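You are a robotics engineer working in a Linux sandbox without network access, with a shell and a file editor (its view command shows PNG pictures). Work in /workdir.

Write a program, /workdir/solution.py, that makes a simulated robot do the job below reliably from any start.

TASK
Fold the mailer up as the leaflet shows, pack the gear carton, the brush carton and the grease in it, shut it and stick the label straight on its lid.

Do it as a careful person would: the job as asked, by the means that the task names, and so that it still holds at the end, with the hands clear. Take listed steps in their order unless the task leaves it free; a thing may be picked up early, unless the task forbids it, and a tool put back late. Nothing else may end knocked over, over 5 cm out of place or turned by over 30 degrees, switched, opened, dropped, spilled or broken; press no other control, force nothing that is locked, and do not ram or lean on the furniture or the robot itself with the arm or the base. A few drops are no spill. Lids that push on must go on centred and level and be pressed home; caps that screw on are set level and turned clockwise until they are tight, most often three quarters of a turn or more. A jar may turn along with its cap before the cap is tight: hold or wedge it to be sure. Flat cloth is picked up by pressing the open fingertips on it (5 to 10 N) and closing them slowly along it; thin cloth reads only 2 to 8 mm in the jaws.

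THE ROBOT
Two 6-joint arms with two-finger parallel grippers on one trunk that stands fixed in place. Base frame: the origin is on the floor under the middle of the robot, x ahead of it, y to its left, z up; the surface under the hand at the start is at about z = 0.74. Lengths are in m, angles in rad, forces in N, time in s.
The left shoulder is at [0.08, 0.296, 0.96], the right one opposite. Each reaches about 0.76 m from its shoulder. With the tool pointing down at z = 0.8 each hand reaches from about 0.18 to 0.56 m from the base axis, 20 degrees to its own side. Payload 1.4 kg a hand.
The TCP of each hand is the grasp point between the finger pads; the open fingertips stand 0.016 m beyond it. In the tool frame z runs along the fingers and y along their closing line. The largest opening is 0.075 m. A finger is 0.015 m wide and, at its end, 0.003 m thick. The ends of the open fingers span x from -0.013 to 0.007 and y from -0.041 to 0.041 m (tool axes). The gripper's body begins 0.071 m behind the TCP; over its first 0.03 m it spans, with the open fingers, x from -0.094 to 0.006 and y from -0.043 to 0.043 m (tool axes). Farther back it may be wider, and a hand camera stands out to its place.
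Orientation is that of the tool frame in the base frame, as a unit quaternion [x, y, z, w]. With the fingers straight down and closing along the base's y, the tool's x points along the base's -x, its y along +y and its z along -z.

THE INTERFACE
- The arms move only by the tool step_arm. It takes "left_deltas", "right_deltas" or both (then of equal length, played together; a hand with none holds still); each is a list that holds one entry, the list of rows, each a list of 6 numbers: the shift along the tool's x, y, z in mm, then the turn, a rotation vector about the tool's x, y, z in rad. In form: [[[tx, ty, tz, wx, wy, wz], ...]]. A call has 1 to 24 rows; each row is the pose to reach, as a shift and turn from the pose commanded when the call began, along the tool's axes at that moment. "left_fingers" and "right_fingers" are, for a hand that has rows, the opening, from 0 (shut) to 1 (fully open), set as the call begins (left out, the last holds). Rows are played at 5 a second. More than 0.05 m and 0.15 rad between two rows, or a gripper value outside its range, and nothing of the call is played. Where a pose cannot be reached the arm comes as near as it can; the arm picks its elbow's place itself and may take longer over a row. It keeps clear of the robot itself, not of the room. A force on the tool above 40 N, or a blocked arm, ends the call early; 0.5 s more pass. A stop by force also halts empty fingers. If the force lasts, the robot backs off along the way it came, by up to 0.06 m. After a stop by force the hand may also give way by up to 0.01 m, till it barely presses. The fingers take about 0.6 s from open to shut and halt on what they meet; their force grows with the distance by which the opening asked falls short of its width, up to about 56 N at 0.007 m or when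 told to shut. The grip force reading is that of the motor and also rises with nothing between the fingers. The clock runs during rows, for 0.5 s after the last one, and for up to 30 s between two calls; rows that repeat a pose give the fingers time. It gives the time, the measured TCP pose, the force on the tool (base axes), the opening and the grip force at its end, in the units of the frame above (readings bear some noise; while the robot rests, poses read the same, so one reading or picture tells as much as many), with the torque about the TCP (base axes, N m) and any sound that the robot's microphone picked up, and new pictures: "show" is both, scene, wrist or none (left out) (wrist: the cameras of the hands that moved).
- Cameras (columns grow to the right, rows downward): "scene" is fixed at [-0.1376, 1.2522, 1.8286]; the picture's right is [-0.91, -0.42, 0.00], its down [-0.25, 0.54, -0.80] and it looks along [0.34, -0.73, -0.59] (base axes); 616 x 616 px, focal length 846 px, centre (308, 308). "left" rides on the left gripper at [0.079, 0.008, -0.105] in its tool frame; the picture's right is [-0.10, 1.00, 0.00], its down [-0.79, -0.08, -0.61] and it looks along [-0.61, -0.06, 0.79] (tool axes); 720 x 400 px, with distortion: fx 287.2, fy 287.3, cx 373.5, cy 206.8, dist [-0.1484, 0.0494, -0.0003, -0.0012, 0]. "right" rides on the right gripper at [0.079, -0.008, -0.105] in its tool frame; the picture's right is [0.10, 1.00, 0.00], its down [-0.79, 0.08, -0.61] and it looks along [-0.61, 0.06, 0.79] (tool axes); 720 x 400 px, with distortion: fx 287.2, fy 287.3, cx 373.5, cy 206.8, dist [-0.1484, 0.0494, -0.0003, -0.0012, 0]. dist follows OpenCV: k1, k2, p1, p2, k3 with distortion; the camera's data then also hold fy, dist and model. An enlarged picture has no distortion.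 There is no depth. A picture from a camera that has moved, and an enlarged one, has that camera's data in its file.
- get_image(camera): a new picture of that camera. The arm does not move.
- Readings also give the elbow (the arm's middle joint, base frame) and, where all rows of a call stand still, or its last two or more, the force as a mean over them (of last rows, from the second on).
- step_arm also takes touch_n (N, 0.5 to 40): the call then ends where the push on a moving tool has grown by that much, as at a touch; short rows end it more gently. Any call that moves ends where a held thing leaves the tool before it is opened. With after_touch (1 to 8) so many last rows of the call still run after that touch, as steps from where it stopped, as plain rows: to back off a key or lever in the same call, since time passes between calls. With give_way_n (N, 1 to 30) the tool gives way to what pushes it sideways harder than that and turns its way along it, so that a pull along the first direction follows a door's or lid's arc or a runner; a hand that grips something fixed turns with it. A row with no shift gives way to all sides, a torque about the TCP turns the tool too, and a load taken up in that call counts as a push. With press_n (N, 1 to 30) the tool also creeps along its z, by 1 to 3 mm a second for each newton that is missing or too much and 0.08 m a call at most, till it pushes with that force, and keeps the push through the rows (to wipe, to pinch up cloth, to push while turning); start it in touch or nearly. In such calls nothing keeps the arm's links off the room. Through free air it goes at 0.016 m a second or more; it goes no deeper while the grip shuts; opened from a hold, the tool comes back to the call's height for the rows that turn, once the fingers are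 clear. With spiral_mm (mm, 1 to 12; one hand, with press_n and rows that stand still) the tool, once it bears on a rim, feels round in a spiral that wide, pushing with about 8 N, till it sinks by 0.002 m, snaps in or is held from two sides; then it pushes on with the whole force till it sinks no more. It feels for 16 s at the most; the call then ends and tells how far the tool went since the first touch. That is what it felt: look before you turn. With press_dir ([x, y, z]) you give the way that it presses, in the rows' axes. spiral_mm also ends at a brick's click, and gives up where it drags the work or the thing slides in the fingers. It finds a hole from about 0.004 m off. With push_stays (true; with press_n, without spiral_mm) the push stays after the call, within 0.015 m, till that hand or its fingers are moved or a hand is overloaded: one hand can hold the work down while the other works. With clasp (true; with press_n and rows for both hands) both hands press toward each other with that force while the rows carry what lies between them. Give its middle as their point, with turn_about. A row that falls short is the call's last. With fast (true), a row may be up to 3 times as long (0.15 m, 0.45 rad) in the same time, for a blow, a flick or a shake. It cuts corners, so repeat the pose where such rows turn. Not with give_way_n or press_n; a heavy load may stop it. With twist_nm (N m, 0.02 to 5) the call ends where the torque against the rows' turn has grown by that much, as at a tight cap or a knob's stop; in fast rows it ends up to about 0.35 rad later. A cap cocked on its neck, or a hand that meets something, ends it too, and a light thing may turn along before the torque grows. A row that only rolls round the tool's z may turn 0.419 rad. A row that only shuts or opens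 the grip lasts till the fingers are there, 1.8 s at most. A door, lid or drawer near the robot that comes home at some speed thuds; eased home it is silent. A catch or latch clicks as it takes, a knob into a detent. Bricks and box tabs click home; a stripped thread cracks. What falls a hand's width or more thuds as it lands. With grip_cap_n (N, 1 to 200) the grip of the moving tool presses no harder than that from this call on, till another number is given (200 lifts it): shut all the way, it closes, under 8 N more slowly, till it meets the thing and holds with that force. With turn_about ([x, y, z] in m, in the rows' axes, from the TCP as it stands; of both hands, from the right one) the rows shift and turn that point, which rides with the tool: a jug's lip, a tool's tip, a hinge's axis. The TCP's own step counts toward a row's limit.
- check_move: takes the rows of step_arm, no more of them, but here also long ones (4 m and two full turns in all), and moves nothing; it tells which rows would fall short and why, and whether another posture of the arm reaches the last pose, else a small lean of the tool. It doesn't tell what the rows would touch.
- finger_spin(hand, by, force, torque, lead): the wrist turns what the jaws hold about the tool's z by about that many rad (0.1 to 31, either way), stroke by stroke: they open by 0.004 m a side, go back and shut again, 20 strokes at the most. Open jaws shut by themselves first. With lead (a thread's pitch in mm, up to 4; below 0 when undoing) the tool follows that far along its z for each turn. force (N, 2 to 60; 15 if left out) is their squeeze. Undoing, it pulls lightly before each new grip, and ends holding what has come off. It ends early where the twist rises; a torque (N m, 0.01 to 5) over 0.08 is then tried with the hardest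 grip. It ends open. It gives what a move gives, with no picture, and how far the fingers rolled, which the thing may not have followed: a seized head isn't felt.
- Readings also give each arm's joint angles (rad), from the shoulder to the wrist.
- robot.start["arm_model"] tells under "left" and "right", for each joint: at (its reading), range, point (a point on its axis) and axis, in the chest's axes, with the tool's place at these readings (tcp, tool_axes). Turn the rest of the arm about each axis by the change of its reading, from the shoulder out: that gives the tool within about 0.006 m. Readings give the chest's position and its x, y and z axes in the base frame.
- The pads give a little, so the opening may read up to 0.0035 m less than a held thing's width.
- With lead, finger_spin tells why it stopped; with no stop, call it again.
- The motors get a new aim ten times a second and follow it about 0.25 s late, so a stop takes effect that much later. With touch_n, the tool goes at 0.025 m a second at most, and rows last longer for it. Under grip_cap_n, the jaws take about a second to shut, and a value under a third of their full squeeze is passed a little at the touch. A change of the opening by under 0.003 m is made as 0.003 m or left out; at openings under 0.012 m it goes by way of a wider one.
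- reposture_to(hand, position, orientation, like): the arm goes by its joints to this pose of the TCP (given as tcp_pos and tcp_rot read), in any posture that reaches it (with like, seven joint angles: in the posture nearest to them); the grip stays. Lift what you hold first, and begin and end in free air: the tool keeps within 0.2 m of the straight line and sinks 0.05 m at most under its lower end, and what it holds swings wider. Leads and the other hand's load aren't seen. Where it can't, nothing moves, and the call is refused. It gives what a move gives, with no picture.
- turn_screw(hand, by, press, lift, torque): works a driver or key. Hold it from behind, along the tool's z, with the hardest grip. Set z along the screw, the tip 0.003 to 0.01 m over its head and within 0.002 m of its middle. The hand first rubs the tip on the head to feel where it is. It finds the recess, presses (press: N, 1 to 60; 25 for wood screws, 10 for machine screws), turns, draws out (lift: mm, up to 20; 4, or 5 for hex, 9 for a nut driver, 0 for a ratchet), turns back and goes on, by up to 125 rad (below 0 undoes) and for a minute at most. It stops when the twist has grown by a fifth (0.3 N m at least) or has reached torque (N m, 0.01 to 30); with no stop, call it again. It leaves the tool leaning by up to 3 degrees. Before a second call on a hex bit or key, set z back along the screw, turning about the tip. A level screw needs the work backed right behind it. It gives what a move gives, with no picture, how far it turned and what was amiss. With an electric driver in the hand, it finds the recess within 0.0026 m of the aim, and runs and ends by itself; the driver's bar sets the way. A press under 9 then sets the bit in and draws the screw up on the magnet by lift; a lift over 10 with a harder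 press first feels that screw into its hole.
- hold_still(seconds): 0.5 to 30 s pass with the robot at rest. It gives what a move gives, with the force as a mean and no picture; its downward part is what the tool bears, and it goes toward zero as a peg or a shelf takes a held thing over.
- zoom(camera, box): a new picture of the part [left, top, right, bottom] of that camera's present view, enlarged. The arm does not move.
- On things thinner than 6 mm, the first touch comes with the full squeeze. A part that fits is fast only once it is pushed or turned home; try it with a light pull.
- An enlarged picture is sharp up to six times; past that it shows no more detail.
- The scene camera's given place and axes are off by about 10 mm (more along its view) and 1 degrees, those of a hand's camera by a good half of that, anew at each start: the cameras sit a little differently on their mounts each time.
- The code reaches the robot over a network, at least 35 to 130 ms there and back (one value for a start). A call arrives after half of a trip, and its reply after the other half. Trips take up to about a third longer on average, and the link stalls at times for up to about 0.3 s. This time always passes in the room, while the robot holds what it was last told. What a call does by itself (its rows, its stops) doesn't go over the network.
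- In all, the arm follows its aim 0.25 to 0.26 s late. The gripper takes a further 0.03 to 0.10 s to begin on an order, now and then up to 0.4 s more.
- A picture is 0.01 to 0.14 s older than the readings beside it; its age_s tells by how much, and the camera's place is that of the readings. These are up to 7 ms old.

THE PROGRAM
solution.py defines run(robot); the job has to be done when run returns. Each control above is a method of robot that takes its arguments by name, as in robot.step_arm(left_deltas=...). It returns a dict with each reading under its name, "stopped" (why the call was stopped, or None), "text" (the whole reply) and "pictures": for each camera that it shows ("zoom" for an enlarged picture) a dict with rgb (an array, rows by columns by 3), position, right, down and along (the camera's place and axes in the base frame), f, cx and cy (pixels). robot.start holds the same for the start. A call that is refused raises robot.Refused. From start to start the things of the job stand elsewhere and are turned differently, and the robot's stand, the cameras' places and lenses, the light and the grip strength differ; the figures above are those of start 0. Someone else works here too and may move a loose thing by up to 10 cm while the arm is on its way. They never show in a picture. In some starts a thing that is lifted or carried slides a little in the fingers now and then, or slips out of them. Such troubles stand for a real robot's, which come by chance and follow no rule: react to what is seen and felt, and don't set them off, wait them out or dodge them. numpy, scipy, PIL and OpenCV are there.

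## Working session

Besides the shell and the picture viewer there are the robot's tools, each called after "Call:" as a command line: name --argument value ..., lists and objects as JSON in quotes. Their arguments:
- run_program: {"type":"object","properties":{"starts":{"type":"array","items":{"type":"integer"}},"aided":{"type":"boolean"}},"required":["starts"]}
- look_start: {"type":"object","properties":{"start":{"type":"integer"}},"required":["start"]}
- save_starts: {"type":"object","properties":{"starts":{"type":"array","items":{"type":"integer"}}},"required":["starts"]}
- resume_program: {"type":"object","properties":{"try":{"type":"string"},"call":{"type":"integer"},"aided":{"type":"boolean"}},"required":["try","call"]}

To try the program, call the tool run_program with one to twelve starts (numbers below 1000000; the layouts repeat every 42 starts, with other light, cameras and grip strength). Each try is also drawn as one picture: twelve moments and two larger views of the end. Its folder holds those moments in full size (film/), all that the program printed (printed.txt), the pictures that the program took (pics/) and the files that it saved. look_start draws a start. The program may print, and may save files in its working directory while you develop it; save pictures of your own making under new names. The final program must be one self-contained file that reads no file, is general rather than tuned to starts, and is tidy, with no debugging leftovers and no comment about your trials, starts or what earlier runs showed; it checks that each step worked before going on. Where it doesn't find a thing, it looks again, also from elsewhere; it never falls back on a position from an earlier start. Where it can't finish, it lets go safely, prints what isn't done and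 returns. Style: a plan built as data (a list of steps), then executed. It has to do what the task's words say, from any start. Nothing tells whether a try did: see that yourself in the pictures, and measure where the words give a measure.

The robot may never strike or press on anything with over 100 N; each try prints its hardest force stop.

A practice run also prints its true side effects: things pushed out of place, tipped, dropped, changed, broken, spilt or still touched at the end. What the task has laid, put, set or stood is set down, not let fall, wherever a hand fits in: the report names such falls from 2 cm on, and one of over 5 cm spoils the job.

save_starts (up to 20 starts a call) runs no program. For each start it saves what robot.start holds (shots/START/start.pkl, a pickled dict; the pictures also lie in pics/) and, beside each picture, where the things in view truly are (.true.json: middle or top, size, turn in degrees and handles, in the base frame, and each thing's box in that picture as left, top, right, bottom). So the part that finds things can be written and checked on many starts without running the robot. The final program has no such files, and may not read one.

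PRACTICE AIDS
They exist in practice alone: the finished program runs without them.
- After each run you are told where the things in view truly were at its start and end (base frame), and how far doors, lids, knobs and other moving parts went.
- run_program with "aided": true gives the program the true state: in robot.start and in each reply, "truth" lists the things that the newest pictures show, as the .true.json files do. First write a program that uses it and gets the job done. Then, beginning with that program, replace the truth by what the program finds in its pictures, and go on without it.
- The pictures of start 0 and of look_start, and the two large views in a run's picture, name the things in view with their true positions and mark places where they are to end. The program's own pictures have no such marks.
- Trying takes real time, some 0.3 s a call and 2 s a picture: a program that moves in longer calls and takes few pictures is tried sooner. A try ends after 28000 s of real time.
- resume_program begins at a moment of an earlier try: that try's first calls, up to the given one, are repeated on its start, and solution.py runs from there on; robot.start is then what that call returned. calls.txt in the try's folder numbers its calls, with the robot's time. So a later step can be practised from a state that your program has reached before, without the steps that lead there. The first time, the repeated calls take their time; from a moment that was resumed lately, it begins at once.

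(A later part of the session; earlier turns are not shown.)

```bash
cd /workdir; sed -n '/^## turn in the lid.s left/,$p' runs/088_start36/log.txt | cut -c1-170 | head -75
```

```text
## turn in the lid's left wing | call 564 t 1289 pics 144 cpu 154 real 2122
  take L-1 TuckPinch 564
     . 565 L [-35 55 187] m[0 2 3] F[-0 0 1] w2.0  box[0.3 -0.7 0.6]
     . 566 L [-35 54 187] m[-0 2 3] F[-0 0 1] w29.9  box[0.6 -0.7 0.5]
     . 567 L [-123 15 220] m[-1 0 0] F[0 0 -0] w29.9  box[0.6 -0.7 0.5]
   measure [569, 570] [356 63 7] moved[0.8 -0.6 0.5] 0.2s sc 189 ag 0.84 err[-0.0 0.2 0.3] 
     . 571 R [59 52 205] m[1 1 -0] F[-0 0 0] w49.8  box[-0.3 -0.2 0.2]
     . 572 R [35 52 189] m[-0 1 1] F[-0 0 0] w49.8  box[-0.3 -0.2 0.2]
     . 573 R [36 55 189] m[-1 1 1] F[-0 0 0] w2.0  box[0.0 0.9 0.7]
     . 574 R [35 55 189] m[-0 1 1] F[-0 0 -4] w2.0  box[0.0 0.9 0.7]
   measure [576, 577, 578] [357 63 8] moved[0.6 0.8 0.6] 0.3s sc 237 ag 0.82 err[0.3 -0.1 -0.2] 
  do wing_moves  L-1 TuckPinch try 0 578
     . 580 L [-121 67 123] m[-0 3 3] F[-1 -0 1] w0.0  box[-0.3 0.1 0.2]
     . 581 L [-49 32 125] m[-1 1 0] F[1 1 0] w0.0 lw=154 tuck=-1 box[0.1 -3.1 1.3] tilt 1
     . 583 L [-158 5 144] m[-1 0 1] F[-1 -1 1] w0.0 lw=86 box[0.3 -3.1 0.6] tilt 1
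   measure [585, 586, 587] [354 61 9] moved[0.9 -2.9 1.0] 0.6s sc 333 ag 0.87 err[0.5 -0.0 -0.0] lw=87(86)
  do bend_tuck_moves  L-1 TuckPinch try 0 587
     . 590 R [33 53 176] m[2 3 1] F[-0 2 -4] w2.0 tuck=69 lid=5 box[-1.4 1.0 -0.5] tilt 9
     . 592 R [35 54 186] m[-0 2 0] F[0 0 -0] w2.0 tuck=37 lid=1 box[-1.4 0.9 -0.3] tilt 3
   measure [594, 595, 596] [356 62 9] moved[-0.4 2.6 -0.2] 0.4s sc 255 ag 0.76 err[1.1 0.5 0.3] tuck=38(37)
## lower the lid | call 596 t 1358 pics 155 cpu 159 real 2254
     . 597 R [35 51 186] m[-0 1 0] F[0 0 -0] w2.0  box[-1.1 -0.7 -0.6] tilt 3
     . 598 R [35 52 187] m[0 1 -0] F[-0 0 -0] w30.1 tuck=34 box[-1.1 -1.1 -0.4]
     . 599 R [124 10 216] m[1 1 0] F[0 0 -0] w30.1  box[-1.1 -0.7 -0.6]
  do lower_lid_moves  L-1 - try 0 599
   measure [601, 602] [354 63 8] moved[-1.5 -2.2 -0.2] 0.1s sc 146 ag 0.85 err[-0.5 -1.6 0.4] 
     . 603 L [-1 51 200] m[1 2 4] F[-1 -0 1] w0.0  box[0.6 1.1 -0.1]
     . 604 L [-2 -73 75] m[2 -3 1] F[-1 -1 2] w0.0 lid=7 box[0.4 1.4 0.0]
     . 606 L [-20 -73 168] m[0 1 1] F[-0 -0 0] w0.0 tuck=37 box[0.4 1.4 0.0]
   measure [608, 609] [355 62 9] moved[1.3 1.2 0.1] 0.9s sc 206 ag 0.80 err[0.9 -0.3 0.4] lid=8(7)
  do lower_lid_moves  L-1 - try 1 609
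   measure [611, 612] [354 63 8] moved[-0.9 -1.5 -0.1] 0.1s sc 132 ag 0.86 err[-0.1 -1.5 0.1] 
     . 613 L [-0 27 194] m[0 3 2] F[0 1 -0] w0.0 back=91 box[0.1 1.5 -0.2]
     . 614 L [-3 -78 69] m[3 -2 1] F[1 0 -1] w0.0  box[0.1 1.7 0.1]
     . 616 L [-19 -81 165] m[-1 1 1] F[-1 -0 1] w0.0  box[0.1 1.7 0.1]
   measure [618, 619] [355 63 9] moved[0.3 1.7 0.1] 0.9s sc 208 ag 0.81 err[0.3 -0.1 0.4] lid=9(8)
  do lower_lid_moves  L-1 - try 2 619
   measure [621, 622] [354 63 9] moved[-0.1 -1.5 0.0] 0.1s sc 126 ag 0.86 err[0.1 -1.3 0.2] 
     . 623 L [-0 25 194] m[0 2 1] F[-0 -0 0] w0.0  box[-0.4 1.4 0.2]
     . 624 L [-3 -77 68] m[3 -2 2] F[-1 0 1] w0.0  box[-0.1 1.6 -0.0]
     . 626 L [-20 -80 164] m[-0 -0 1] F[-1 -1 2] w0.0  box[-0.1 1.6 -0.0]
   measure [628, 629] [355 63 9] moved[-0.0 1.2 0.1] 1.3s sc 193 ag 0.78 err[0.1 -0.4 0.5] lid=9(9)
!!!! Setback at 'lower the lid': the card doesn't stay as it should
  let go 629
   measure [632, 633] [355 63 8] moved[0.4 0.2 -0.2] 0.4s sc 222 ag 0.81 err[0.5 -0.3 0.3] lid=9(9)
  do lower_lid_moves  L-1 - try 0 633
   measure [635, 636] [354 63 8] moved[-0.6 -1.1 0.1] 0.1s sc 122 ag 0.86 err[-0.2 -1.4 -0.5] 
     . 637 L [0 22 192] m[-0 4 4] F[-1 -0 1] w0.0  box[0.1 1.1 -0.3]
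     . 638 L [-2 -78 67] m[2 -3 1] F[-1 -1 1] w0.0 lid=9 box[0.1 1.3 0.0]
     . 640 L [-19 -84 164] m[-1 2 0] F[0 0 -0] w0.0  box[0.1 1.3 0.0]
   measure [642, 643] [355 64 9] moved[-0.8 1.2 0.1] 0.9s sc 227 ag 0.83 err[-0.9 -0.2 0.4] lid=9(9)
  do lower_lid_moves  L-1 - try 1 643
   measure [645, 646] [354 63 8] moved[0.9 -1.0 -0.1] 0.2s sc 116 ag 0.86 err[-0.1 -1.3 -0.5] 
     . 647 L [0 21 192] m[-0 3 3] F[-0 -0 1] w0.0  box[-0.0 0.9 -0.3]
     . 648 L [-3 -78 67] m[3 -2 1] F[1 0 -1] w0.0  box[-0.0 0.7 -0.2]
     . 650 L [-19 -82 164] m[-1 -0 -0] F[-1 -0 1] w0.0  box[-0.0 0.7 -0.2]
   measure [652, 653] [355 63 9] moved[0.4 0.6 0.1] 1.8s sc 178 ag 0.76 err[0.6 -0.1 0.2] lid=10(10)
  do lower_lid_moves  L-1 - try 2 653
   measure [655, 656] [354 63 9] moved[-0.7 -0.7 -0.0] 0.1s sc 113 ag 0.82 err[-0.2 -0.3 -0.5] 
     . 657 L [-0 22 192] m[0 1 2] F[-0 -0 1] w0.0  box[0.3 0.7 -0.3]
     . 658 L [-2 -77 67] m[2 -3 1] F[-1 -0 2] w0.0  box[0.3 0.8 -0.3]
     . 660 L [-19 -82 164] m[-1 -0 -0] F[-0 -0 0] w0.0  box[0.3 0.8 -0.3]
   measure [662, 663] [355 63 8] moved[0.5 1.0 -0.1] 0.8s sc 166 ag 0.79 err[0.2 0.3 0.1] lid=11(10)
!!!! Setback at 'lower the lid': the card doesn't stay as it should
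  let go 663
   measure [665, 666] [355 63 9] moved[-0.4 -0.0 0.1] 0.5s sc 220 ag 0.84 err[-0.0 0.3 0.2] lid=10(10)
  do lower_lid_moves  L-1 - try 0 666
   measure [668, 669] [354 63 8] moved[0.2 -1.4 -0.1] 0.1s sc 113 ag 0.84 err[0.1 -0.7 -0.6] 
     . 670 L [1 22 192] m[-1 1 2] F[-1 -0 1] w0.0  box[-0.0 1.0 -0.2]
     . 671 L [-3 -77 68] m[3 -3 1] F[-1 0 1] w0.0  box[0.0 1.1 -0.2]
     . 673 L [-19 -82 164] m[-1 1 -0] F[-0 -0 0] w0.0  box[0.0 1.1 -0.2]
   measure [675, 676] [355 63 8] moved[-0.1 0.8 -0.0] 1.2s sc 222 ag 0.83 err[0.0 0.1 -0.6] lid=10(10)
  do lower_lid_moves  L-1 - try 1 676
   measure [679, 680] [354 63 8] moved[0.0 -0.5 -0.0] 0.2s sc 113 ag 0.85 err[0.0 -0.4 -0.6] 
     . 681 L [-1 19 190] m[1 4 5] F[-1 -0 1] w0.0  box[0.1 0.7 -0.2]
```

```bash
cd /workdir; sed -n '/^## turn in the lid.s right/,/^## turn in the lid.s left/p' runs/088_start36/log.txt | cut -c1-170 | tail -12; for s in 15 29 21 20 7 26 1 10 23 30 36 41; do echo "== $s"; sed -n '/^## lower the lid/,/^## tuck/p' runs/088_start$s/log.txt | grep -A5 -m1 'do lower' | cut -c1-150 | grep -v measure; grep -A6 'do wing' runs/088_start$s/log.txt | grep measure | sed 's/.*\] //' | tr '\n' ' '; echo; done; ls runs/088_start36/pics | tail -130 | grep png | tr '\n' ' '
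```

```text
   measure [544, 545] [357 63 8] moved[-0.2 -0.0 -0.0] 0.4s sc 167 ag 0.83 err[0.0 -1.3 -0.2] 
     . 548 L [-59 51 201] m[-1 1 4] F[-1 -0 2] w49.6  box[0.1 1.4 0.2]
     . 549 L [-34 50 189] m[-1 1 1] F[-0 0 0] w49.6  box[0.1 1.4 0.3]
     . 550 L [-35 54 187] m[-0 3 3] F[-0 -0 1] w2.0 tuck=-2 box[-0.3 1.4 0.1]
     . 551 L [-35 54 187] m[-0 2 3] F[-1 -0 -2] w2.0  box[-0.4 1.4 -0.4]
   measure [553, 554, 555] [359 63 8] moved[0.1 1.4 -0.3] 0.2s sc 229 ag 0.83 err[0.1 0.1 -0.4] 
  do wing_moves  R+1 TuckPinch try 0 555
     . 557 R [121 70 127] m[0 1 -1] F[-0 0 -0] w0.0  box[-0.1 -0.1 0.4]
     . 558 R [52 32 125] m[-2 -0 -0] F[-2 2 -1] w0.0 rw=149 box[-1.2 -2.1 -0.6] tilt 1
     . 560 R [157 5 145] m[1 -0 -0] F[1 -0 0] w0.0 lid=1 rw=83 box[-1.3 -1.9 -0.6]
   measure [562, 563, 564] [356 64 7] moved[-1.3 -2.3 -0.7] 0.9s sc 288 ag 0.87 err[-0.3 -0.4 0.1] rw=85(83)
## turn in the lid's left wing | call 564 t 1289 pics 144 cpu 154 real 2122
== 15
  do lower_lid_moves  R+1 - try 0 611
     . 617 R [1 47 204] m[-1 1 1] F[-1 0 0] w0.0  box[-0.6 -0.8 -0.4]
     . 618 R [-3 -73 84] m[3 -6 -9] F[-2 2 -3] w0.0 tuck=45 lid=72 box[-0.5 -1.1 -0.4]
     . 620 R [21 -77 166] m[-1 1 3] F[0 -0 1] w0.0 tuck=36 lid=40 box[-0.5 -0.6 -0.1]
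rw=89(88) lw=89(88) 
== 29
  do lower_lid_moves  L-1 - try 0 573
     . 577 L [2 52 204] m[-2 2 2] F[-1 -1 1] w0.0  box[-1.4 0.6 -0.1]
     . 578 L [7 -75 79] m[-7 -3 -5] F[-3 -1 2] w0.0 tuck=49 lid=72 lw=88 box[-1.3 -0.1 0.2]
     . 580 L [-20 -78 165] m[-0 2 3] F[-2 -1 1] w0.0 tuck=38 lid=40 box[-1.2 0.6 0.1]
rw=88(89) lw=87(87) 
== 21
  do lower_lid_moves  L-1 - try 0 549
     . 553 L [1 54 201] m[-1 2 3] F[-1 -0 1] w0.0  box[0.2 -0.3 0.4]
     . 554 L [5 -75 79] m[-5 -2 -6] F[0 1 -1] w0.0 tuck=49 lid=73 lw=88 box[0.4 -0.0 -0.3]
     . 556 L [-20 -78 163] m[-1 2 3] F[-1 -0 1] w0.0 tuck=38 lid=41 box[0.3 -0.4 -0.1]
rw=89(88) lw=87(85) 
== 20
  do lower_lid_moves  L-1 - try 0 617
     . 621 L [0 47 202] m[-0 4 5] F[-1 -1 1] w0.0 tuck=30 box[-1.0 1.8 0.5]
     . 622 L [5 -77 81] m[-5 -3 -6] F[1 1 -2] w0.0 tuck=50 lid=71 lw=88 rw=88 box[-0.8 1.9 0.6]
     . 624 L [-21 -79 164] m[1 2 4] F[-2 -1 2] w0.0 tuck=38 lid=40 box[-0.8 1.6 0.4]
rw=87(85) lw=90(87) 
== 7
  do lower_lid_moves  L-1 - try 0 549
     . 554 L [-0 55 206] m[0 1 1] F[0 0 -0] w0.0  box[-0.7 0.4 0.1]
     . 555 L [5 -75 80] m[-5 -4 -7] F[0 1 -2] w0.0 tuck=48 lid=73 box[-0.9 0.2 -0.2]
     . 557 L [-20 -76 168] m[0 -0 -0] F[1 0 -0] w0.0 tuck=38 lid=40 box[-1.1 -0.0 0.1]
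rw=88(87) lw=89(88) 
== 26
  do lower_lid_moves  L-1 - try 0 554
     . 558 L [1 54 200] m[-1 3 6] F[-1 -0 1] w0.0  box[-0.3 0.9 -0.0]
     . 559 L [5 -76 80] m[-5 -2 -6] F[-0 1 -1] w0.0 tuck=49 lid=72 rw=88 box[-0.4 1.0 -0.3]
     . 561 L [-20 -79 165] m[-0 3 2] F[-0 0 0] w0.0 tuck=38 lid=40 box[0.0 1.1 0.1]
rw=86(86) lw=93(91) 
== 1
  do lower_lid_moves  L-1 - try 0 556
     . 560 L [-0 53 202] m[0 3 4] F[-0 0 1] w0.0  box[0.4 1.6 -0.2]
     . 561 L [4 -76 79] m[-4 -3 -6] F[0 1 -2] w0.0 tuck=49 lid=72 rw=88 box[0.6 1.6 -0.2]
     . 563 L [-22 -78 165] m[2 2 3] F[0 1 -0] w0.0 tuck=38 lid=40 box[0.6 1.6 -0.2]
rw=88(86) lw=90(90) 
== 10
  do lower_lid_moves  L-1 - try 0 533
     . 537 L [-0 45 201] m[0 3 4] F[-1 -1 1] w0.0 tuck=30 box[-0.3 0.8 0.4]
     . 538 L [4 -78 80] m[-4 -1 -4] F[-0 1 -2] w0.0 tuck=50 lid=70 lw=88 rw=88 box[-0.3 0.9 0.6]
     . 540 L [-20 -77 166] m[0 2 3] F[-1 -1 1] w0.0 tuck=38 lid=39 box[-0.3 0.9 0.6]
rw=86(85) lw=87(86) 
== 23
  do lower_lid_moves  L-1 - try 0 550
     . 555 L [-0 55 207] m[0 -1 -2] F[2 1 -1] w0.0  box[-1.0 1.5 0.5]
     . 556 L [7 -71 85] m[-7 -6 -9] F[-1 -0 1] w0.0 tuck=48 lid=70 box[-1.4 1.4 -0.0]
     . 558 L [-17 -71 172] m[-3 -3 -3] F[1 0 0] w0.0 tuck=38 lid=39 box[-1.3 1.4 -0.0]
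rw=91(88) lw=89(89) 
== 30
  do lower_lid_moves  L-1 - try 0 521
     . 525 L [-2 59 204] m[2 -1 0] F[0 0 -0] w0.0  box[0.0 -0.1 -0.0]
     . 526 L [5 -72 82] m[-5 -5 -9] F[0 1 -2] w0.0 tuck=50 lid=71 rw=88 box[0.1 0.1 0.1]
     . 528 L [-21 -74 168] m[1 -1 -1] F[-1 -0 0] w0.0 tuck=38 lid=40 box[0.2 0.3 -0.0]
rw=87(85) lw=90(89) 
== 36
  do lower_lid_moves  L-1 - try 0 599
     . 603 L [-1 51 200] m[1 2 4] F[-1 -0 1] w0.0  box[0.6 1.1 -0.1]
     . 604 L [-2 -73 75] m[2 -3 1] F[-1 -1 2] w0.0 lid=7 box[0.4 1.4 0.0]
     . 606 L [-20 -73 168] m[0 1 1] F[-0 -0 0] w0.0 tuck=37 box[0.4 1.4 0.0]
rw=85(83) lw=87(86) 
== 41
  do lower_lid_moves  L-1 - try 0 535
     . 540 L [1 53 204] m[-1 3 3] F[-0 0 0] w0.0  box[0.3 0.6 0.1]
     . 541 L [4 -77 80] m[-4 -2 -6] F[0 1 -2] w0.0 tuck=51 lid=70 lw=88 box[0.2 1.0 0.1]
     . 543 L [-20 -78 166] m[0 2 1] F[-0 0 0] w0.0 tuck=38 lid=40 box[0.2 1.0 0.1]
rw=87(87) lw=87(85) 
622_right.png 623_zoom.png 629_left.png 630_zoom.png 631_right.png 638_left.png 639_zoom.png 640_right.png 648_left.png 649_zoom.png 650_right.png 655_left.png 656_zoom.png 662_left.png 663_zoom.png 665_left.png 666_zoom.png 672_left.png 673_zoom.png 675_left.png 676_zoom.png 683_left.png 684_zoom.png 687_right.png 688_zoom.png 690_left.png 691_zoom.png 697_left.png 698_zoom.png 700_left.png 701_zoom.png 707_left.png 708_zoom.png 710_left.png 711_zoom.png 718_left.png 719_zoom.png 721_left.png 722_zoom.png 724_left.png 725_zoom.png 731_left.png 732_zoom.png 735_left.png 736_zoom.png 742_left.png 743_zoom.png 745_left.png 746_zoom.png 753_left.png 754_zoom.png 756_left.png 757_zoom.png 759_left.png 760_zoom.png 766_left.png 767_zoom.png 769_left.png 770_zoom.png 776_left.png 777_zoom.png 780_left.png 781_zoom.png 787_left.png 788_zoom.png 
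```

```bash
cd /workdir; for s in 23 30; do echo == $s; sed -n '/^## tuck the flap/,/^## stick/p' runs/088_start$s/log.txt | cut -c1-150 | grep -vE '^     \. [0-9]+ R .*w4[0-9]\.' ; done; cat src/b_card.py
```

```text
== 23
## tuck the flap in | call 561 t 1240 pics 150 cpu 163 real 2130
  take L-1 Backstop 561
   measure [563, 564] [364 -7 8] moved[-0.2 0.5 -0.1] 0.2s sc 240 ag 0.88 err[0.9 0.3 -0.2] 
  do curl_tuck_moves  L-1 Backstop try 0 566
     . 568 L [16 -86 140] m[-3 -0 -2] F[1 1 -1] w0.0  box[-0.3 -1.5 -0.9]
     . 569 L [13 -76 97] m[1 5 0] F[3 3 -3] w0.0 tuck=69 lid=42 box[-0.4 -2.5 -1.0]
     . 570 L [13 -50 74] m[1 -1 -1] F[2 4 -3] w0.0 tuck=110 lid=39 box[-0.4 -2.5 -1.0]
     . 571 L [14 -17 77] m[0 -1 -1] F[1 3 -2] w0.0 tuck=136 lid=31 box[-0.4 -2.5 -1.0]
     . 573 L [17 -82 163] m[-3 -2 -3] F[1 1 -1] w0.0 tuck=75 lid=36 box[-0.1 -2.6 -0.8]
   measure [575, 576, 577] [362 -7 8] moved[-0.5 -2.4 -0.7] 2.6s sc 225 ag 0.81 err[-0.5 0.1 0.0] lid=36(36) tuck=76(75) rw=98(88)
  do tuck_in_moves  L-1 Backstop try 0 577
     . 579 L [-5 -15 154] m[-4 -1 -0] F[-0 0 1] w53.5  box[0.5 -0.1 -0.0]
     . 580 L [-9 -31 108] m[1 -3 -0] F[1 2 -2] w53.5 tuck=92 lid=49 box[0.4 -1.1 -0.8]
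     . 581 L [-10 -16 91] m[2 -0 2] F[0 3 -1] w53.8 tuck=118 lid=53 box[0.4 -1.4 -0.8]
     . 582 L [-10 -18 84] m[1 -2 -2] F[3 3 -6] w53.0 tuck=120 lid=57 box[0.4 -1.7 -1.0]
     . 583 L [-9 -21 76] m[1 -2 -2] F[2 2 -6] w50.6 lid=67 box[0.4 -1.7 -1.0]
     . 584 L [-7 -22 77] m[-1 -10 -5] F[2 -0 -5] w48.5 tuck=125 box[0.3 -2.0 -1.0]
     . 585 L [-4 -27 79] m[-4 -20 -11] F[1 -2 -4] w48.5 tuck=122 box[1.0 -4.2 0.1]
     . 586 L [-5 -52 131] m[-3 -5 -3] F[1 0 -1] w47.5 tuck=75 lid=45 box[2.4 -6.4 0.7]
   measure [588, 589, 590] [355 -11 8] moved[3.0 -7.1 0.6] 1.3s sc 169 ag 0.76 err[0.8 -0.7 0.0] lid=39(39) tuck=76(75)
  do tuck_in_moves  L-1 Backstop try 1 590
     . 592 L [-6 -24 148] m[-2 0 -2] F[1 1 -1] w54.0 lid=39 box[-0.8 0.7 -0.0]
     . 593 L [-6 -33 102] m[-2 -3 -1] F[1 2 -1] w54.0 tuck=93 lid=51 box[-0.5 -0.4 -0.4]
     . 594 L [-7 -15 92] m[-1 1 -1] F[1 4 -3] w54.0 tuck=119 lid=53 box[-0.3 -1.4 -1.4]
     . 595 L [-7 -17 84] m[-1 0 -2] F[2 3 -5] w52.3 tuck=121 lid=56 box[-0.6 -1.4 -1.3]
     . 596 L [-7 -20 77] m[-1 -1 -3] F[2 3 -6] w49.9 tuck=124 lid=65 box[-0.6 -1.5 -1.0]
     . 597 L [-5 -20 78] m[-3 -9 -7] F[2 0 -6] w47.8 tuck=127 box[-0.3 -1.5 -1.0]
     . 598 L [-2 -27 80] m[-6 -20 -12] F[1 -2 -4] w47.8 tuck=124 box[0.6 -4.9 0.3]
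     . 599 L [-5 -51 133] m[-4 -6 -5] F[2 1 -2] w46.8 tuck=75 lid=44 box[1.5 -7.7 0.6]
   measure [601, 602, 603] [348 -13 9] moved[1.3 -7.6 0.9] 0.9s sc 199 ag 0.80 err[-0.3 -0.0 0.4] lid=38(39) tuck=75(75)
  do tuck_in_moves  L-1 Backstop try 2 603
     . 605 L [-6 -22 150] m[-3 -0 -3] F[2 1 -1] w53.5 lid=39 box[0.3 0.0 -0.4]
     . 606 L [-7 -35 102] m[-1 -2 -0] F[1 2 -1] w53.5 tuck=92 lid=52 box[0.8 -1.2 -0.9]
     . 607 L [-8 -12 90] m[0 2 1] F[1 3 -2] w53.8 tuck=124 lid=54 box[0.8 -1.5 -0.7]
     . 608 L [-9 -14 83] m[1 1 -1] F[2 3 -5] w53.0 lid=56 box[0.7 -2.1 -0.9]
     . 609 L [-8 -17 77] m[-0 -0 -2] F[3 3 -7] w50.6 tuck=126 lid=64 box[0.7 -2.1 -0.9]
   !! 610 stopped in row 4 (left hand): the held thing left the tool; the commanded pose is now the 
     . 612 L [-3 -20 79] m[-6 -6 -7] F[-0 -1 -5] w47.5  box[2.2 -0.4 -0.4]
     . 613 L [-0 -29 79] m[-8 -18 -11] F[-1 -3 -2] w47.5 tuck=124 lid=66 box[2.4 -6.0 1.4]
     . 614 L [-10 -56 125] m[1 -1 3] F[-1 -0 2] w46.8 tuck=76 lid=48 box[1.5 -9.0 1.2]
   desync left [-6 10 -0 13 -11 12]
   measure [617, 618, 619] [337 -16 9] moved[1.2 -10.8 -0.1] 1.8s sc 164 ag 0.77 err[0.9 -0.5 -0.1] lid=39(39) tuck=77(76)
!!!! Setback at 'tuck the flap in': the card doesn't stay as it should
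  let go 619
   desync right [1 7 -11 17 -5 2]
   measure [627, 628] [338 -16 9] moved[-0.2 0.5 0.1] 0.6s sc 245 ag 0.85 err[0.7 -0.0 0.0] lid=38(39) tuck=77(76)
  take L-1 Backstop 628
   measure [630, 631] [338 -15 9] moved[-0.6 0.2 -0.0] 0.1s sc 196 ag 0.85 err[0.1 0.1 -0.1] 
  do tuck_in_moves  L-1 Backstop try 0 633
     . 635 L [-8 -22 149] m[-0 -0 -2] F[1 1 -1] w54.5  box[-0.0 -1.0 -0.1]
     . 636 L [-11 -32 103] m[3 -3 -1] F[2 2 -3] w53.8 tuck=95 lid=51 box[0.0 -1.2 -0.4]
     . 637 L [-12 -17 92] m[3 -0 -0] F[2 3 -4] w53.8 tuck=117 lid=53 box[-0.1 -2.1 -0.7]
     . 638 L [-12 -19 83] m[4 -0 -2] F[3 3 -7] w53.3 tuck=119 lid=58 box[0.1 -2.3 -1.2]
     . 639 L [-12 -23 75] m[4 0 -0] F[3 2 -7] w50.6 lid=69 box[-0.0 -3.0 -1.1]
     . 640 L [-11 -23 75] m[3 -9 -3] F[2 -0 -6] w48.5 tuck=123 box[-0.0 -3.0 -1.1]
     . 641 L [-8 -30 77] m[-0 -17 -9] F[3 -1 -6] w48.2 tuck=116 box[0.4 -3.4 -0.6]
     . 642 L [-8 -56 130] m[-0 -1 -2] F[1 0 -1] w47.5 tuck=104 lid=67 box[0.7 -3.4 -0.4]
   measure [644, 645, 646] [335 -16 9] moved[0.4 -3.1 -0.4] 0.9s sc 181 ag 0.79 err[0.1 0.2 -0.4] lid=67(67) tuck=104(104)
## press the lid home | call 646 t 1411 pics 171 cpu 179 real 2387
  do press_lid_moves  L-1 - try 0 647
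   measure [649, 650] [334 -17 9] moved[1.0 -0.9 -0.0] 0.2s sc 171 ag 0.85 err[1.0 -0.7 -0.4] 
     . 651 L [1 -24 127] m[-1 -1 -3] F[0 0 -1] w0.0  box[-0.7 0.6 0.1]
     . 652 L [-3 -37 63] m[3 -1 -1] F[1 1 -3] w0.0 tuck=91 lid=89 front=89 box[-0.8 0.6 0.1]
     . 653 L [-4 -39 59] m[4 1 3] F[-0 -0 -4] w0.0 tuck=88 lid=91 box[-0.8 0.6 0.1]
     . 655 L [-1 -36 104] m[1 -3 -2] F[0 -0 -1] w0.0  box[-0.9 0.7 0.1]
   measure [657, 658] [334 -17 9] moved[-0.6 -0.1 -0.1] 0.6s sc 183 ag 0.86 ?tuck err[0.2 -0.7 -0.1] lid=91(91) tuck=85(88)
   measure [657, 660, 661] [334 -17 9] moved[0.2 -0.3 -0.0] 1.0s sc 317 ag 0.87 err[0.5 -1.0 -0.2] lid=90(91) tuck=85(88)
## stick the label on | call 661 t 1437 pics 177 cpu 182 real 2418
== 30
## tuck the flap in | call 531 t 1112 pics 138 cpu 100 real 1783
  take L-1 Backstop 531
   measure [533, 534] [335 -51 4] moved[0.0 0.3 0.1] 0.2s sc 189 ag 0.82 err[0.1 0.9 -0.0] 
  do curl_tuck_moves  L-1 Backstop try 0 536
     . 538 L [13 -88 135] m[1 -0 1] F[-0 0 0] w0.0  box[0.1 -1.6 -0.5]
     . 539 L [12 -76 96] m[2 3 -0] F[1 2 -2] w0.0 tuck=67 lid=42 box[0.4 -2.3 -0.4]
     . 540 L [12 -51 73] m[2 -0 -0] F[1 3 -2] w0.0 tuck=108 lid=39 box[0.4 -2.3 -0.4]
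     . 541 L [12 -16 76] m[2 -3 -0] F[1 2 -2] w0.0 tuck=134 lid=30 rw=86 box[0.4 -2.3 -0.4]
     . 543 L [13 -84 158] m[1 -1 0] F[-0 -0 0] w0.0 tuck=73 lid=36 box[0.5 -2.2 -0.6]
   measure [545, 546, 547] [334 -50 3] moved[-0.8 -0.9 -0.5] 0.7s sc 223 ag 0.79 err[-1.4 1.4 0.1] lid=35(36) tuck=74(73)
  do tuck_in_moves  L-1 Backstop try 0 547
     . 549 L [-9 -19 153] m[1 0 0] F[1 0 -1] w54.2  box[1.4 -1.4 -0.1]
     . 550 L [-12 -33 107] m[3 -2 2] F[0 1 -1] w54.2 tuck=89 lid=50 box[1.3 -1.4 0.0]
     . 551 L [-11 -17 91] m[2 -1 1] F[0 3 -2] w54.6 tuck=116 lid=54 box[1.3 -2.0 -0.4]
     . 552 L [-10 -17 83] m[2 -3 -1] F[0 1 -4] w51.8 tuck=119 lid=60 box[1.3 -2.0 -0.4]
     . 553 L [-10 -19 76] m[2 -5 -2] F[1 1 -5] w49.3 tuck=122 lid=68 box[1.6 -2.3 -0.5]
     . 554 L [-9 -21 76] m[1 -11 -4] F[0 -2 -4] w49.6  box[1.6 -2.3 -0.5]
!!!! Setback at 'tuck the flap in': the left hand slid off
  let go 554
   measure [561, 562] [333 -51 3] moved[0.7 -1.1 -0.7] 0.7s sc 239 ag 0.85 err[-0.8 0.9 -0.2] lid=39(40) tuck=71(73)
  take L-1 Backstop 562
   measure [564, 565] [333 -50 3] moved[-0.3 0.0 0.0] 0.4s sc 149 ag 0.78 err[-1.1 0.9 -0.2] 
  do tuck_in_moves  L-1 Backstop try 0 567
     . 569 L [-10 -26 147] m[1 0 1] F[-0 -0 0] w54.2  box[1.0 -1.2 -0.1]
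     . 570 L [-11 -37 102] m[2 -4 -1] F[0 1 -1] w54.6 tuck=87 lid=53 box[1.1 -2.3 -0.8]
     . 571 L [-10 -18 90] m[2 -0 1] F[-0 3 -1] w54.6 tuck=115 lid=56 box[1.1 -2.3 -0.7]
     . 572 L [-10 -18 82] m[2 -2 -1] F[1 2 -4] w52.1 tuck=118 lid=60 box[1.1 -2.3 -0.7]
     . 573 L [-10 -21 75] m[2 -2 -1] F[1 1 -5] w52.1 tuck=116 lid=69 box[1.1 -2.3 -0.7]
     . 574 L [-8 -22 75] m[0 -10 -4] F[0 -1 -4] w48.7 tuck=121 box[1.1 -2.3 -0.7]
     . 575 L [-8 -38 71] m[0 -9 -3] F[-0 -2 -2] w48.0 tuck=99 lid=79 box[1.1 -2.3 -0.7]
     . 576 L [-9 -56 128] m[1 -1 0] F[0 0 -0] w48.0  box[1.0 -2.6 -0.8]
   measure [578, 579, 580] [332 -50 2] moved[-0.0 -0.9 -0.5] 0.9s sc 199 ag 0.80 err[-1.1 2.1 0.3] lid=79(79) tuck=94(99)
## press the lid home | call 580 t 1206 pics 150 cpu 107 real 1919
  do press_lid_moves  L-1 - try 0 581
   measure [583, 584] [331 -51 2] moved[1.0 -1.0 -0.0] 0.1s sc 168 ag 0.78 err[-0.0 1.1 0.3] tuck=95(99)
     . 585 L [-1 -34 106] m[0 1 -0] F[0 0 -0] w0.0  box[0.1 -0.8 -0.3]
     . 586 L [-6 -42 59] m[6 3 3] F[1 1 -2] w0.0 tuck=88 lid=91 box[0.1 -0.7 -0.2]
     . 587 L [-7 -41 59] m[7 2 3] F[0 0 -5] w0.0  box[0.1 -0.7 -0.2]
     . 589 L [-1 -37 102] m[1 -1 1] F[-0 -0 0] w0.0 rw=89 box[0.1 -0.8 -0.3]
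   measure [591, 592] [331 -50 2] moved[-1.1 0.5 0.1] 0.6s sc 225 ag 0.84 err[-1.2 1.3 0.3] lid=90(91) tuck=86(88)
## stick the label on | call 592 t 1230 pics 154 cpu 108 real 1945


# ---------------------------------------------------------------- the mailer's cutting pattern
# Box frame: x to the box's right, y from its front to its back, z up, origin in the middle of the floor panel.

CARD = 2.8 * MM
HALF_LENGTH, HALF_DEPTH, WALL = 93.2, 56.5, 58.0


def _mirror(points, sx=1, sy=1):
    points = [(sx * x, sy * y) for x, y in points]
    return points if sx * sy > 0 else points[::-1]


def _symmetric(right_half):
    return right_half + _mirror(right_half, sx=-1)


def _pattern():
    """name: (parent, point on the crease, crease axis, outline), in mm, outlines anticlockwise."""
    notch = [(9.3 * np.sin(a), -113.9 + 9.3 * np.cos(a)) for a in np.linspace(0.15, np.pi / 2, 5)]
    ear = [(90, 59.4), (136.8, 59.4), (141, 63.6), (141, 96.4), (116.6, 110.3), (90, 112)]
    outer = [(93.2, -56.5), (97.5, -57.5), (151.3, -57.5), (151.3, 57.5), (97.5, 57.5), (93.2, 56.5)]
    top = [(151.3, -53.5), (158.1, -53.2), (158.1, 53.2), (151.3, 53.5)]
    tabs = [(212.3, -50.5), (212.3, -40.2), (215.2, -38.5), (215.2, -20.5), (212.3, -18.6)]
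    inner = [(158.1, -53.2)] + tabs + _mirror(tabs, sy=-1) + [(158.1, 53.2)]
    wing = [(82.2, 117.1), (89.2, 118.2), (97.9, 122), (106.3, 128.4), (114.5, 137.8), (122.6, 149.2),
            (130.5, 163.1), (130.5, 199.9), (82.2, 217.3)]
    tuck = [(77.2, 224.2), (77.2, 253.2), (75.8, 261.9), (70.8, 269.4), (63.7, 274.1), (54.5, 275.5)]
    panels = {
        "floor": (None, None, None, _symmetric([(93.2, -56.5), (93.2, 56.5)])),
        "front": ("floor", (0, -56.5), (-1, 0), _symmetric(notch + [(90, -113.9), (90, -56.5)])),
        "back": ("floor", (0, 56.5), (1, 0), _symmetric([(90, 56.5), (90, 114.5)])),
        "lid": ("back", (0, 114.5), (1, 0), _symmetric([(82.2, 114.5), (82.2, 224.2)])),
        "tuck": ("lid", (0, 224.2), (1, 0), _symmetric(tuck)),
    }
    for s, side in ((1, "right"), (-1, "left")):
        axis = (0, -s)
        panels[side + " front ear"] = ("front", (90 * s, 0), axis, _mirror(ear, s, -1))
        panels[side + " back ear"] = ("back", (90 * s, 0), axis, _mirror(ear, s))
        panels[side + " outer"] = ("floor", (93.2 * s, 0), axis, _mirror(outer, s))
        panels[side + " top"] = (side + " outer", (151.3 * s, 0), axis, _mirror(top, s))
        panels[side + " inner"] = (side + " top", (158.1 * s, 0), axis, _mirror(inner, s))
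        panels[side + " wing"] = ("lid", (82.2 * s, 0), axis, _mirror(wing, s))
    return panels


PANELS = _pattern()
CREASES = [name for name in PANELS if name != "floor"]
SLOTS = [_mirror([(83.8, 17.8), (88.3, 17.8), (88.3, 41.3), (83.8, 41.3)], sx, sy)
         for sx in (1, -1) for sy in (1, -1)]


def panel_frames(angles):
    """For crease angles in degrees: each panel's map from the flat pattern to the box frame."""
    frames = {"floor": np.eye(4)}
    for name in CREASES:
        parent, point, axis, _ = PANELS[name]
        fold = hinge(np.r_[point, 0] * MM, np.r_[axis, 0], np.radians(angles.get(name, 0.0)))
        frames[name] = frames[parent] @ fold
    return frames


def _inside(outline, points):
    """Which of these 2-D points lie within the polygon."""
    a = np.asarray(outline, float)
    b = np.roll(a, -1, 0)
    x, y = points[:, :1], points[:, 1:2]
    rise = np.where(b[:, 1] == a[:, 1], 1e-9, b[:, 1] - a[:, 1])
    crossing = ((a[:, 1] > y) != (b[:, 1] > y)) & (x < a[:, 0] + (y - a[:, 1]) * (b[:, 0] - a[:, 0]) / rise)
    return crossing.sum(1) % 2 == 1


def _edge_samples(outline, spacing):
    """Points along a polygon and their outward normals."""
    a = np.asarray(outline, float)
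    points, normals = [], []
    for p, q in zip(a, np.roll(a, -1, 0)):
        count = int(np.linalg.norm(q - p) / spacing)
        for k in range(count):
            points.append(p + (q - p) * (k + 0.5) / count)
            normals.append(unit([q[1] - p[1], p[0] - q[0]]))
    return np.reshape(points, (-1, 2)), np.reshape(normals, (-1, 2))


def _blank_rim(spacing=4.0):
    """The flat blank's free edges, slots included, on its upper face."""
    points, normals = [], []
    for *_, outline in PANELS.values():
        p, n = _edge_samples(outline, spacing)
        free = ~np.any([_inside(other[3], p + gap * n) for other in PANELS.values() for gap in (1, 4, 7)], 0)
        points.append(p[free])
        normals.append(n[free])
    for slot in SLOTS:
        p, n = _edge_samples(slot, spacing)
        points.append(p)
        normals.append(-n)
    points, normals = np.vstack(points), np.vstack(normals)
    return np.c_[points * MM, np.full(len(points), CARD / 2)], np.c_[normals, np.zeros(len(points))]


RIM_POINTS, RIM_NORMALS = _blank_rim()


def _pattern_map():
    """The flat pattern in cells of 1 mm, holding each panel's number."""
    cells = np.full((600, 600), -1, np.int32)
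    for number, (*_, outline) in enumerate(PANELS.values()):
        cv2.fillPoly(cells, [np.round((np.array(outline) + 299.5) * 16).astype(np.int32)], number, shift=4)
    return cells


PATTERN = _pattern_map()


def panel_stack(angles):
    return np.array(list(panel_frames(angles).values()))


def card_hits(stack, eye, points):
    """The first panel on the line of sight through each point (-1 for none), and how far behind the point it is."""
    axes = stack[:, :3, :3].astype(np.float32)
    rays = (points - eye).astype(np.float32)
    near, along = (eye - stack[:, None, :3, 3]).astype(np.float32) @ axes, rays @ axes
    share = -near[..., 2] / np.where(np.abs(along[..., 2]) < 1e-6, 1e-6, along[..., 2])
    columns, rows = (((near[..., k] + share * along[..., k]) * 1000 + 300).clip(0, 599).astype(int) for k in (0, 1))
    share[(share <= 0) | (PATTERN[rows, columns] != np.arange(len(stack))[:, None])] = 99
    first = share.min(0)
    return np.where(first < 99, share.argmin(0), -1), (first - 1) * np.linalg.norm(rays, axis=1)
```

```bash
cd /workdir; grep -vE '^   measure' /tmp/dry/2/log.txt | cut -c1-220 | sed -n '1,22p;/^## roll and lock the left/,$p' | head -60; echo; sed -n '/^## roll and lock the left/,/^## roll and lock the right/p' runs/088_start1/log.txt | cut -c1-200 | grep -B14 -A8 '^!!!!'; grep -B12 -A6 -m1 '^!!!!' runs/088_start20/log.txt | cut -c1-200
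```

```text
edge 0.192 leaflet [728 -8 87] [0.15 0.56 0.3 ] pinch Pinch(cast=Cast(worker='right', side=-1), slope=50, skew=-15)
## lift the front wall | call 2 t 7 pics 0 cpu 1 real 2
   route 35.2s from [354 -138 -34]
        lift the front wall            L-1 Bridge [354 -138 -49] 35 ['L-1 Bridge 3']
        lift the back wall             R+1 Bridge [354 -98 -34] 18 ['L-1 Bridge 3']
        raise the front wall           L-1 Pin [354 -98 -34] 39 
        raise the back wall            R+1 Pin [354 -98 -34] 28 
        turn in the right ears         R+1 WallPinch [394 -78 -26] 20 ['R+1 WallPinch 3']
        turn in the left ears          L-1 WallPinch [434 -198 11] 21 ['L-1 WallPinch 7']
        roll and lock the left wall    L-1 WallPinch [434 -198 11] 17 
        roll and lock the right wall   R+1 WallPinch [374 -58 34] 25 ['R+1 WallPinch 8']
        pack the three items           L-1 - [334 -98 19] 25 ['L-1 WallPinch 3']
        turn in the lid's right wing   R+1 TuckPinch [374 -58 4] 31 ['L-1 WallPinch 3']
        turn in the lid's left wing    L-1 TuckPinch [374 -58 4] 24 
        lower the lid                  L-1 - [374 -58 4] 52 
        tuck the flap in               L-1 Backstop [374 -58 4] 32 
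        press the lid home             L-1 - [374 -58 4] 55 
        stick the label on             R-1 - [434 -78 26] 12 ['L-1 Clasp 4']
  take L-1 Bridge 2
  carry to [354 -138 -49] 9
  do lift_front_moves  L-1 Bridge try 0 16
## lift the back wall | call 38 t 77 pics 8 cpu 38 real 65
## roll and lock the left wall | call 197 t 402 pics 48 cpu 44 real 71
  do raise_side_moves  L-1 WallPinch try 0 197
  do lock_side_moves  L-1 WallPinch try 0 210
   reach left -1.0 [1.02 1.49 0.24 1.33 2.25 1.12] near [1.02 1.32 0.58 1.13 2.24 1.11] ideal [1.02 nan nan nan 2.25 1.12] err [0.00 0.00 0.00 0.00 0.00 0.00]
!!!! Setback at 'roll and lock the left wall': the left hand can't reach [ 0.41 -0.11  0.76]
  let go 225
  take L-1 WallPinch 237
  do lock_side_moves  L-1 WallPinch try 0 249
   reach left -1.0 [1.02 1.49 0.24 1.33 2.25 1.12] near [1.02 1.32 0.58 1.13 2.24 1.11] ideal [1.02 nan nan nan 2.25 1.12] err [0.00 0.00 0.00 0.00 0.00 0.00]
!!!! Setback at 'roll and lock the left wall': the left hand can't reach [ 0.41 -0.11  0.76]
  let go 258
  take L-1 WallPinch 270
  do lock_side_moves  L-1 WallPinch try 0 282
   reach left -1.0 [1.02 1.49 0.24 1.33 2.25 1.12] near [1.02 1.32 0.58 1.13 2.24 1.11] ideal [1.02 nan nan nan 2.25 1.12] err [0.00 0.00 0.00 0.00 0.00 0.00]
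!!!! Setback at 'roll and lock the left wall': the left hand can't reach [ 0.41 -0.11  0.76]
  let go 292
  take L-1 WallPinch 304
  do lock_side_moves  L-1 WallPinch try 0 316
   reach left -1.0 [1.02 1.49 0.24 1.33 2.25 1.12] near [1.02 1.32 0.58 1.13 2.24 1.11] ideal [1.02 nan nan nan 2.25 1.12] err [0.00 0.00 0.00 0.00 0.00 0.00]
!!!! Setback at 'roll and lock the left wall': the left hand can't reach [ 0.41 -0.11  0.76]
!!!! Stopped because the left hand can't reach [ 0.41 -0.11  0.76]. Not done: roll and lock the left wall, roll and lock the right wall, pack the three items, turn in the lid's right wing, turn in the lid's left wing, lo
  let go 326
## end call 337 t 638 pics 72 cpu 49 real 76

     . 301 L [-82 -5 57] m[2 2 2] F[-0 -0 -2] w52.1 lt=93 box[-0.4 0.8 -0.0]
     . 302 L [-84 -3 49] m[7 -0 -5] F[-0 1 -3] w48.1 lt=98 li=20 box[-0.4 1.0 0.2]
     . 303 L [-75 -2 34] m[-3 -1 -4] F[-0 -0 -3] w42.0 li=33 box[-0.3 1.1 0.1]
     . 304 L [-78 -1 25] m[-3 -3 -5] F[-0 -0 -3] w36.1 li=46 box[-0.3 1.1 0.1]
     . 305 L [-82 -1 23] m[-1 -3 -1] F[-0 -1 -1] w27.3 li=57 box[-0.3 1.1 0.1]
   !! 306 stopped in row 2 (left hand): the held thing left the tool; the commanded pose is now the 
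     . 308 L [-83 -3 23] m[-2 -1 -1] F[-0 -0 -1] w23.1 li=67 lfe=90 lt=94 box[-0.4 1.6 0.3]
     . 309 L [-84 -2 23] m[-3 -2 -2] F[-0 0 -1] w21.0 li=76 lt=87 box[-0.4 1.6 0.3]
   !! 310 stopped in row 2 (left hand): the held thing left the tool; the commanded pose is now the 
     . 312 L [-89 -3 22] m[-1 -0 -0] F[0 0 -0] w14.1 li=104 lt=70 box[-0.6 1.3 0.3]
     . 313 L [-90 -3 22] m[-0 -1 -0] F[-0 -0 -2] w8.8 li=111 box[-0.7 1.1 0.3]
     . 314 L [-90 -4 21] m[-0 1 0] F[-0 0 -3] w9.5 li=108 box[-0.7 1.1 0.3]
     . 315 L [-91 -4 21] m[1 1 1] F[-1 -0 -3] w11.3 li=104 lt=77 box[-0.6 1.3 0.3]
   >> 316 left hand out of reach, approached as far as the arm can: row 2 (row 2: the arm would meet the other arm; short by 0.003
!!!! Setback at 'roll and lock the left wall': the left hand fell short of its path
  let go 316
   desync left [-14 75 -13 -30 -20 -19]
     . 324 R [52 -59 36] m[-2 -4 1] F[-0 -1 1] w2.5  box[-2.2 -1.0 1.0]
     . 325 R [51 -63 37] m[-1 -1 0] F[-0 -0 0] w27.5  box[-2.0 -2.1 1.3]
     . 326 R [51 -64 115] m[-1 1 2] F[-0 0 0] w27.5  box[-2.0 -2.1 1.3]
   measure [328, 329] [434 -196 7] moved[-1.9 -2.7 1.0] 1.1s sc 243 ag 0.85 err[0.1 -0.6 -0.2] back=86(85) lo=90(90) lt=49(78) li=66(102)
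  take L-1 WallPinch 329
   measure [331, 332] [436 -196 7] moved[0.8 1.4 -0.1] 0.6s sc 193 ag 0.84 err[1.0 0.9 -0.3] lt=54(78) li=65(102)
     . 73 L [-195 -126 39] m[-0 0 1] F[-0 -0 2] w39.6  box[-0.0 0.0 0.1]
     . 75 L [-415 -150 19] m[-3 1 1] F[-0 -0 1] w39.6  box[-0.1 0.1 0.2]
     . 76 L [-414 -150 4] m[-3 2 1] F[-0 -0 0] w39.6  box[-0.1 0.1 0.2]
     . 77 L [-417 -149 5] m[-1 1 1] F[-0 -0 0] w47.6  box[-0.1 0.1 0.2]
     . 78 L [-417 -148 65] m[-1 -0 1] F[-0 -0 1] w47.6  box[-0.1 0.1 0.2]
  put at [309 425 -113]
  set aside brush carton 78
     . 80 L [-223 96 78] m[-1 0 -0] F[0 0 -0] w65.5  box[-0.0 0.0 0.1]
   notice brush carton 81 [454 149 121] [-1.1 -0.5 -0.2]
     . 82 L [-222 94 42] m[-2 1 0] F[-0 -0 -0] w65.5  box[-0.0 0.0 0.1]
     . 83 L [-223 94 7] m[-0 1 0] F[0 -0 -0] w65.5  box[-0.0 0.0 0.1]
     . 84 L [-225 93 5] m[1 2 2] F[0 -1 1] w0.0  box[-0.0 0.0 0.1]
!!!! Setback at 'lift the front wall': the left hand has no proper grip
  let go 84
   measure [90, 91] [278 -17 -24] moved[-0.6 0.6 0.1] 0.2s sc 193 ag 0.98 err[-0.6 0.6 0.0] front=-0(0)
  take L-1 Bridge 91
   measure [94, 95] [277 -16 -24] moved[-0.3 -0.7 -0.1] 0.1s sc 142 ag 1.00 err[-0.8 -0.1 -0.1] 
     . 96 R [-90 -2 15] m[-2 2 -2] F[-1 0 -2] w47.6  box[0.8 0.1 0.1]
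     . 97 R [-90 -2 10] m[-2 2 -2] F[-1 0 -2] w47.6  box[0.8 0.1 0.1]
```

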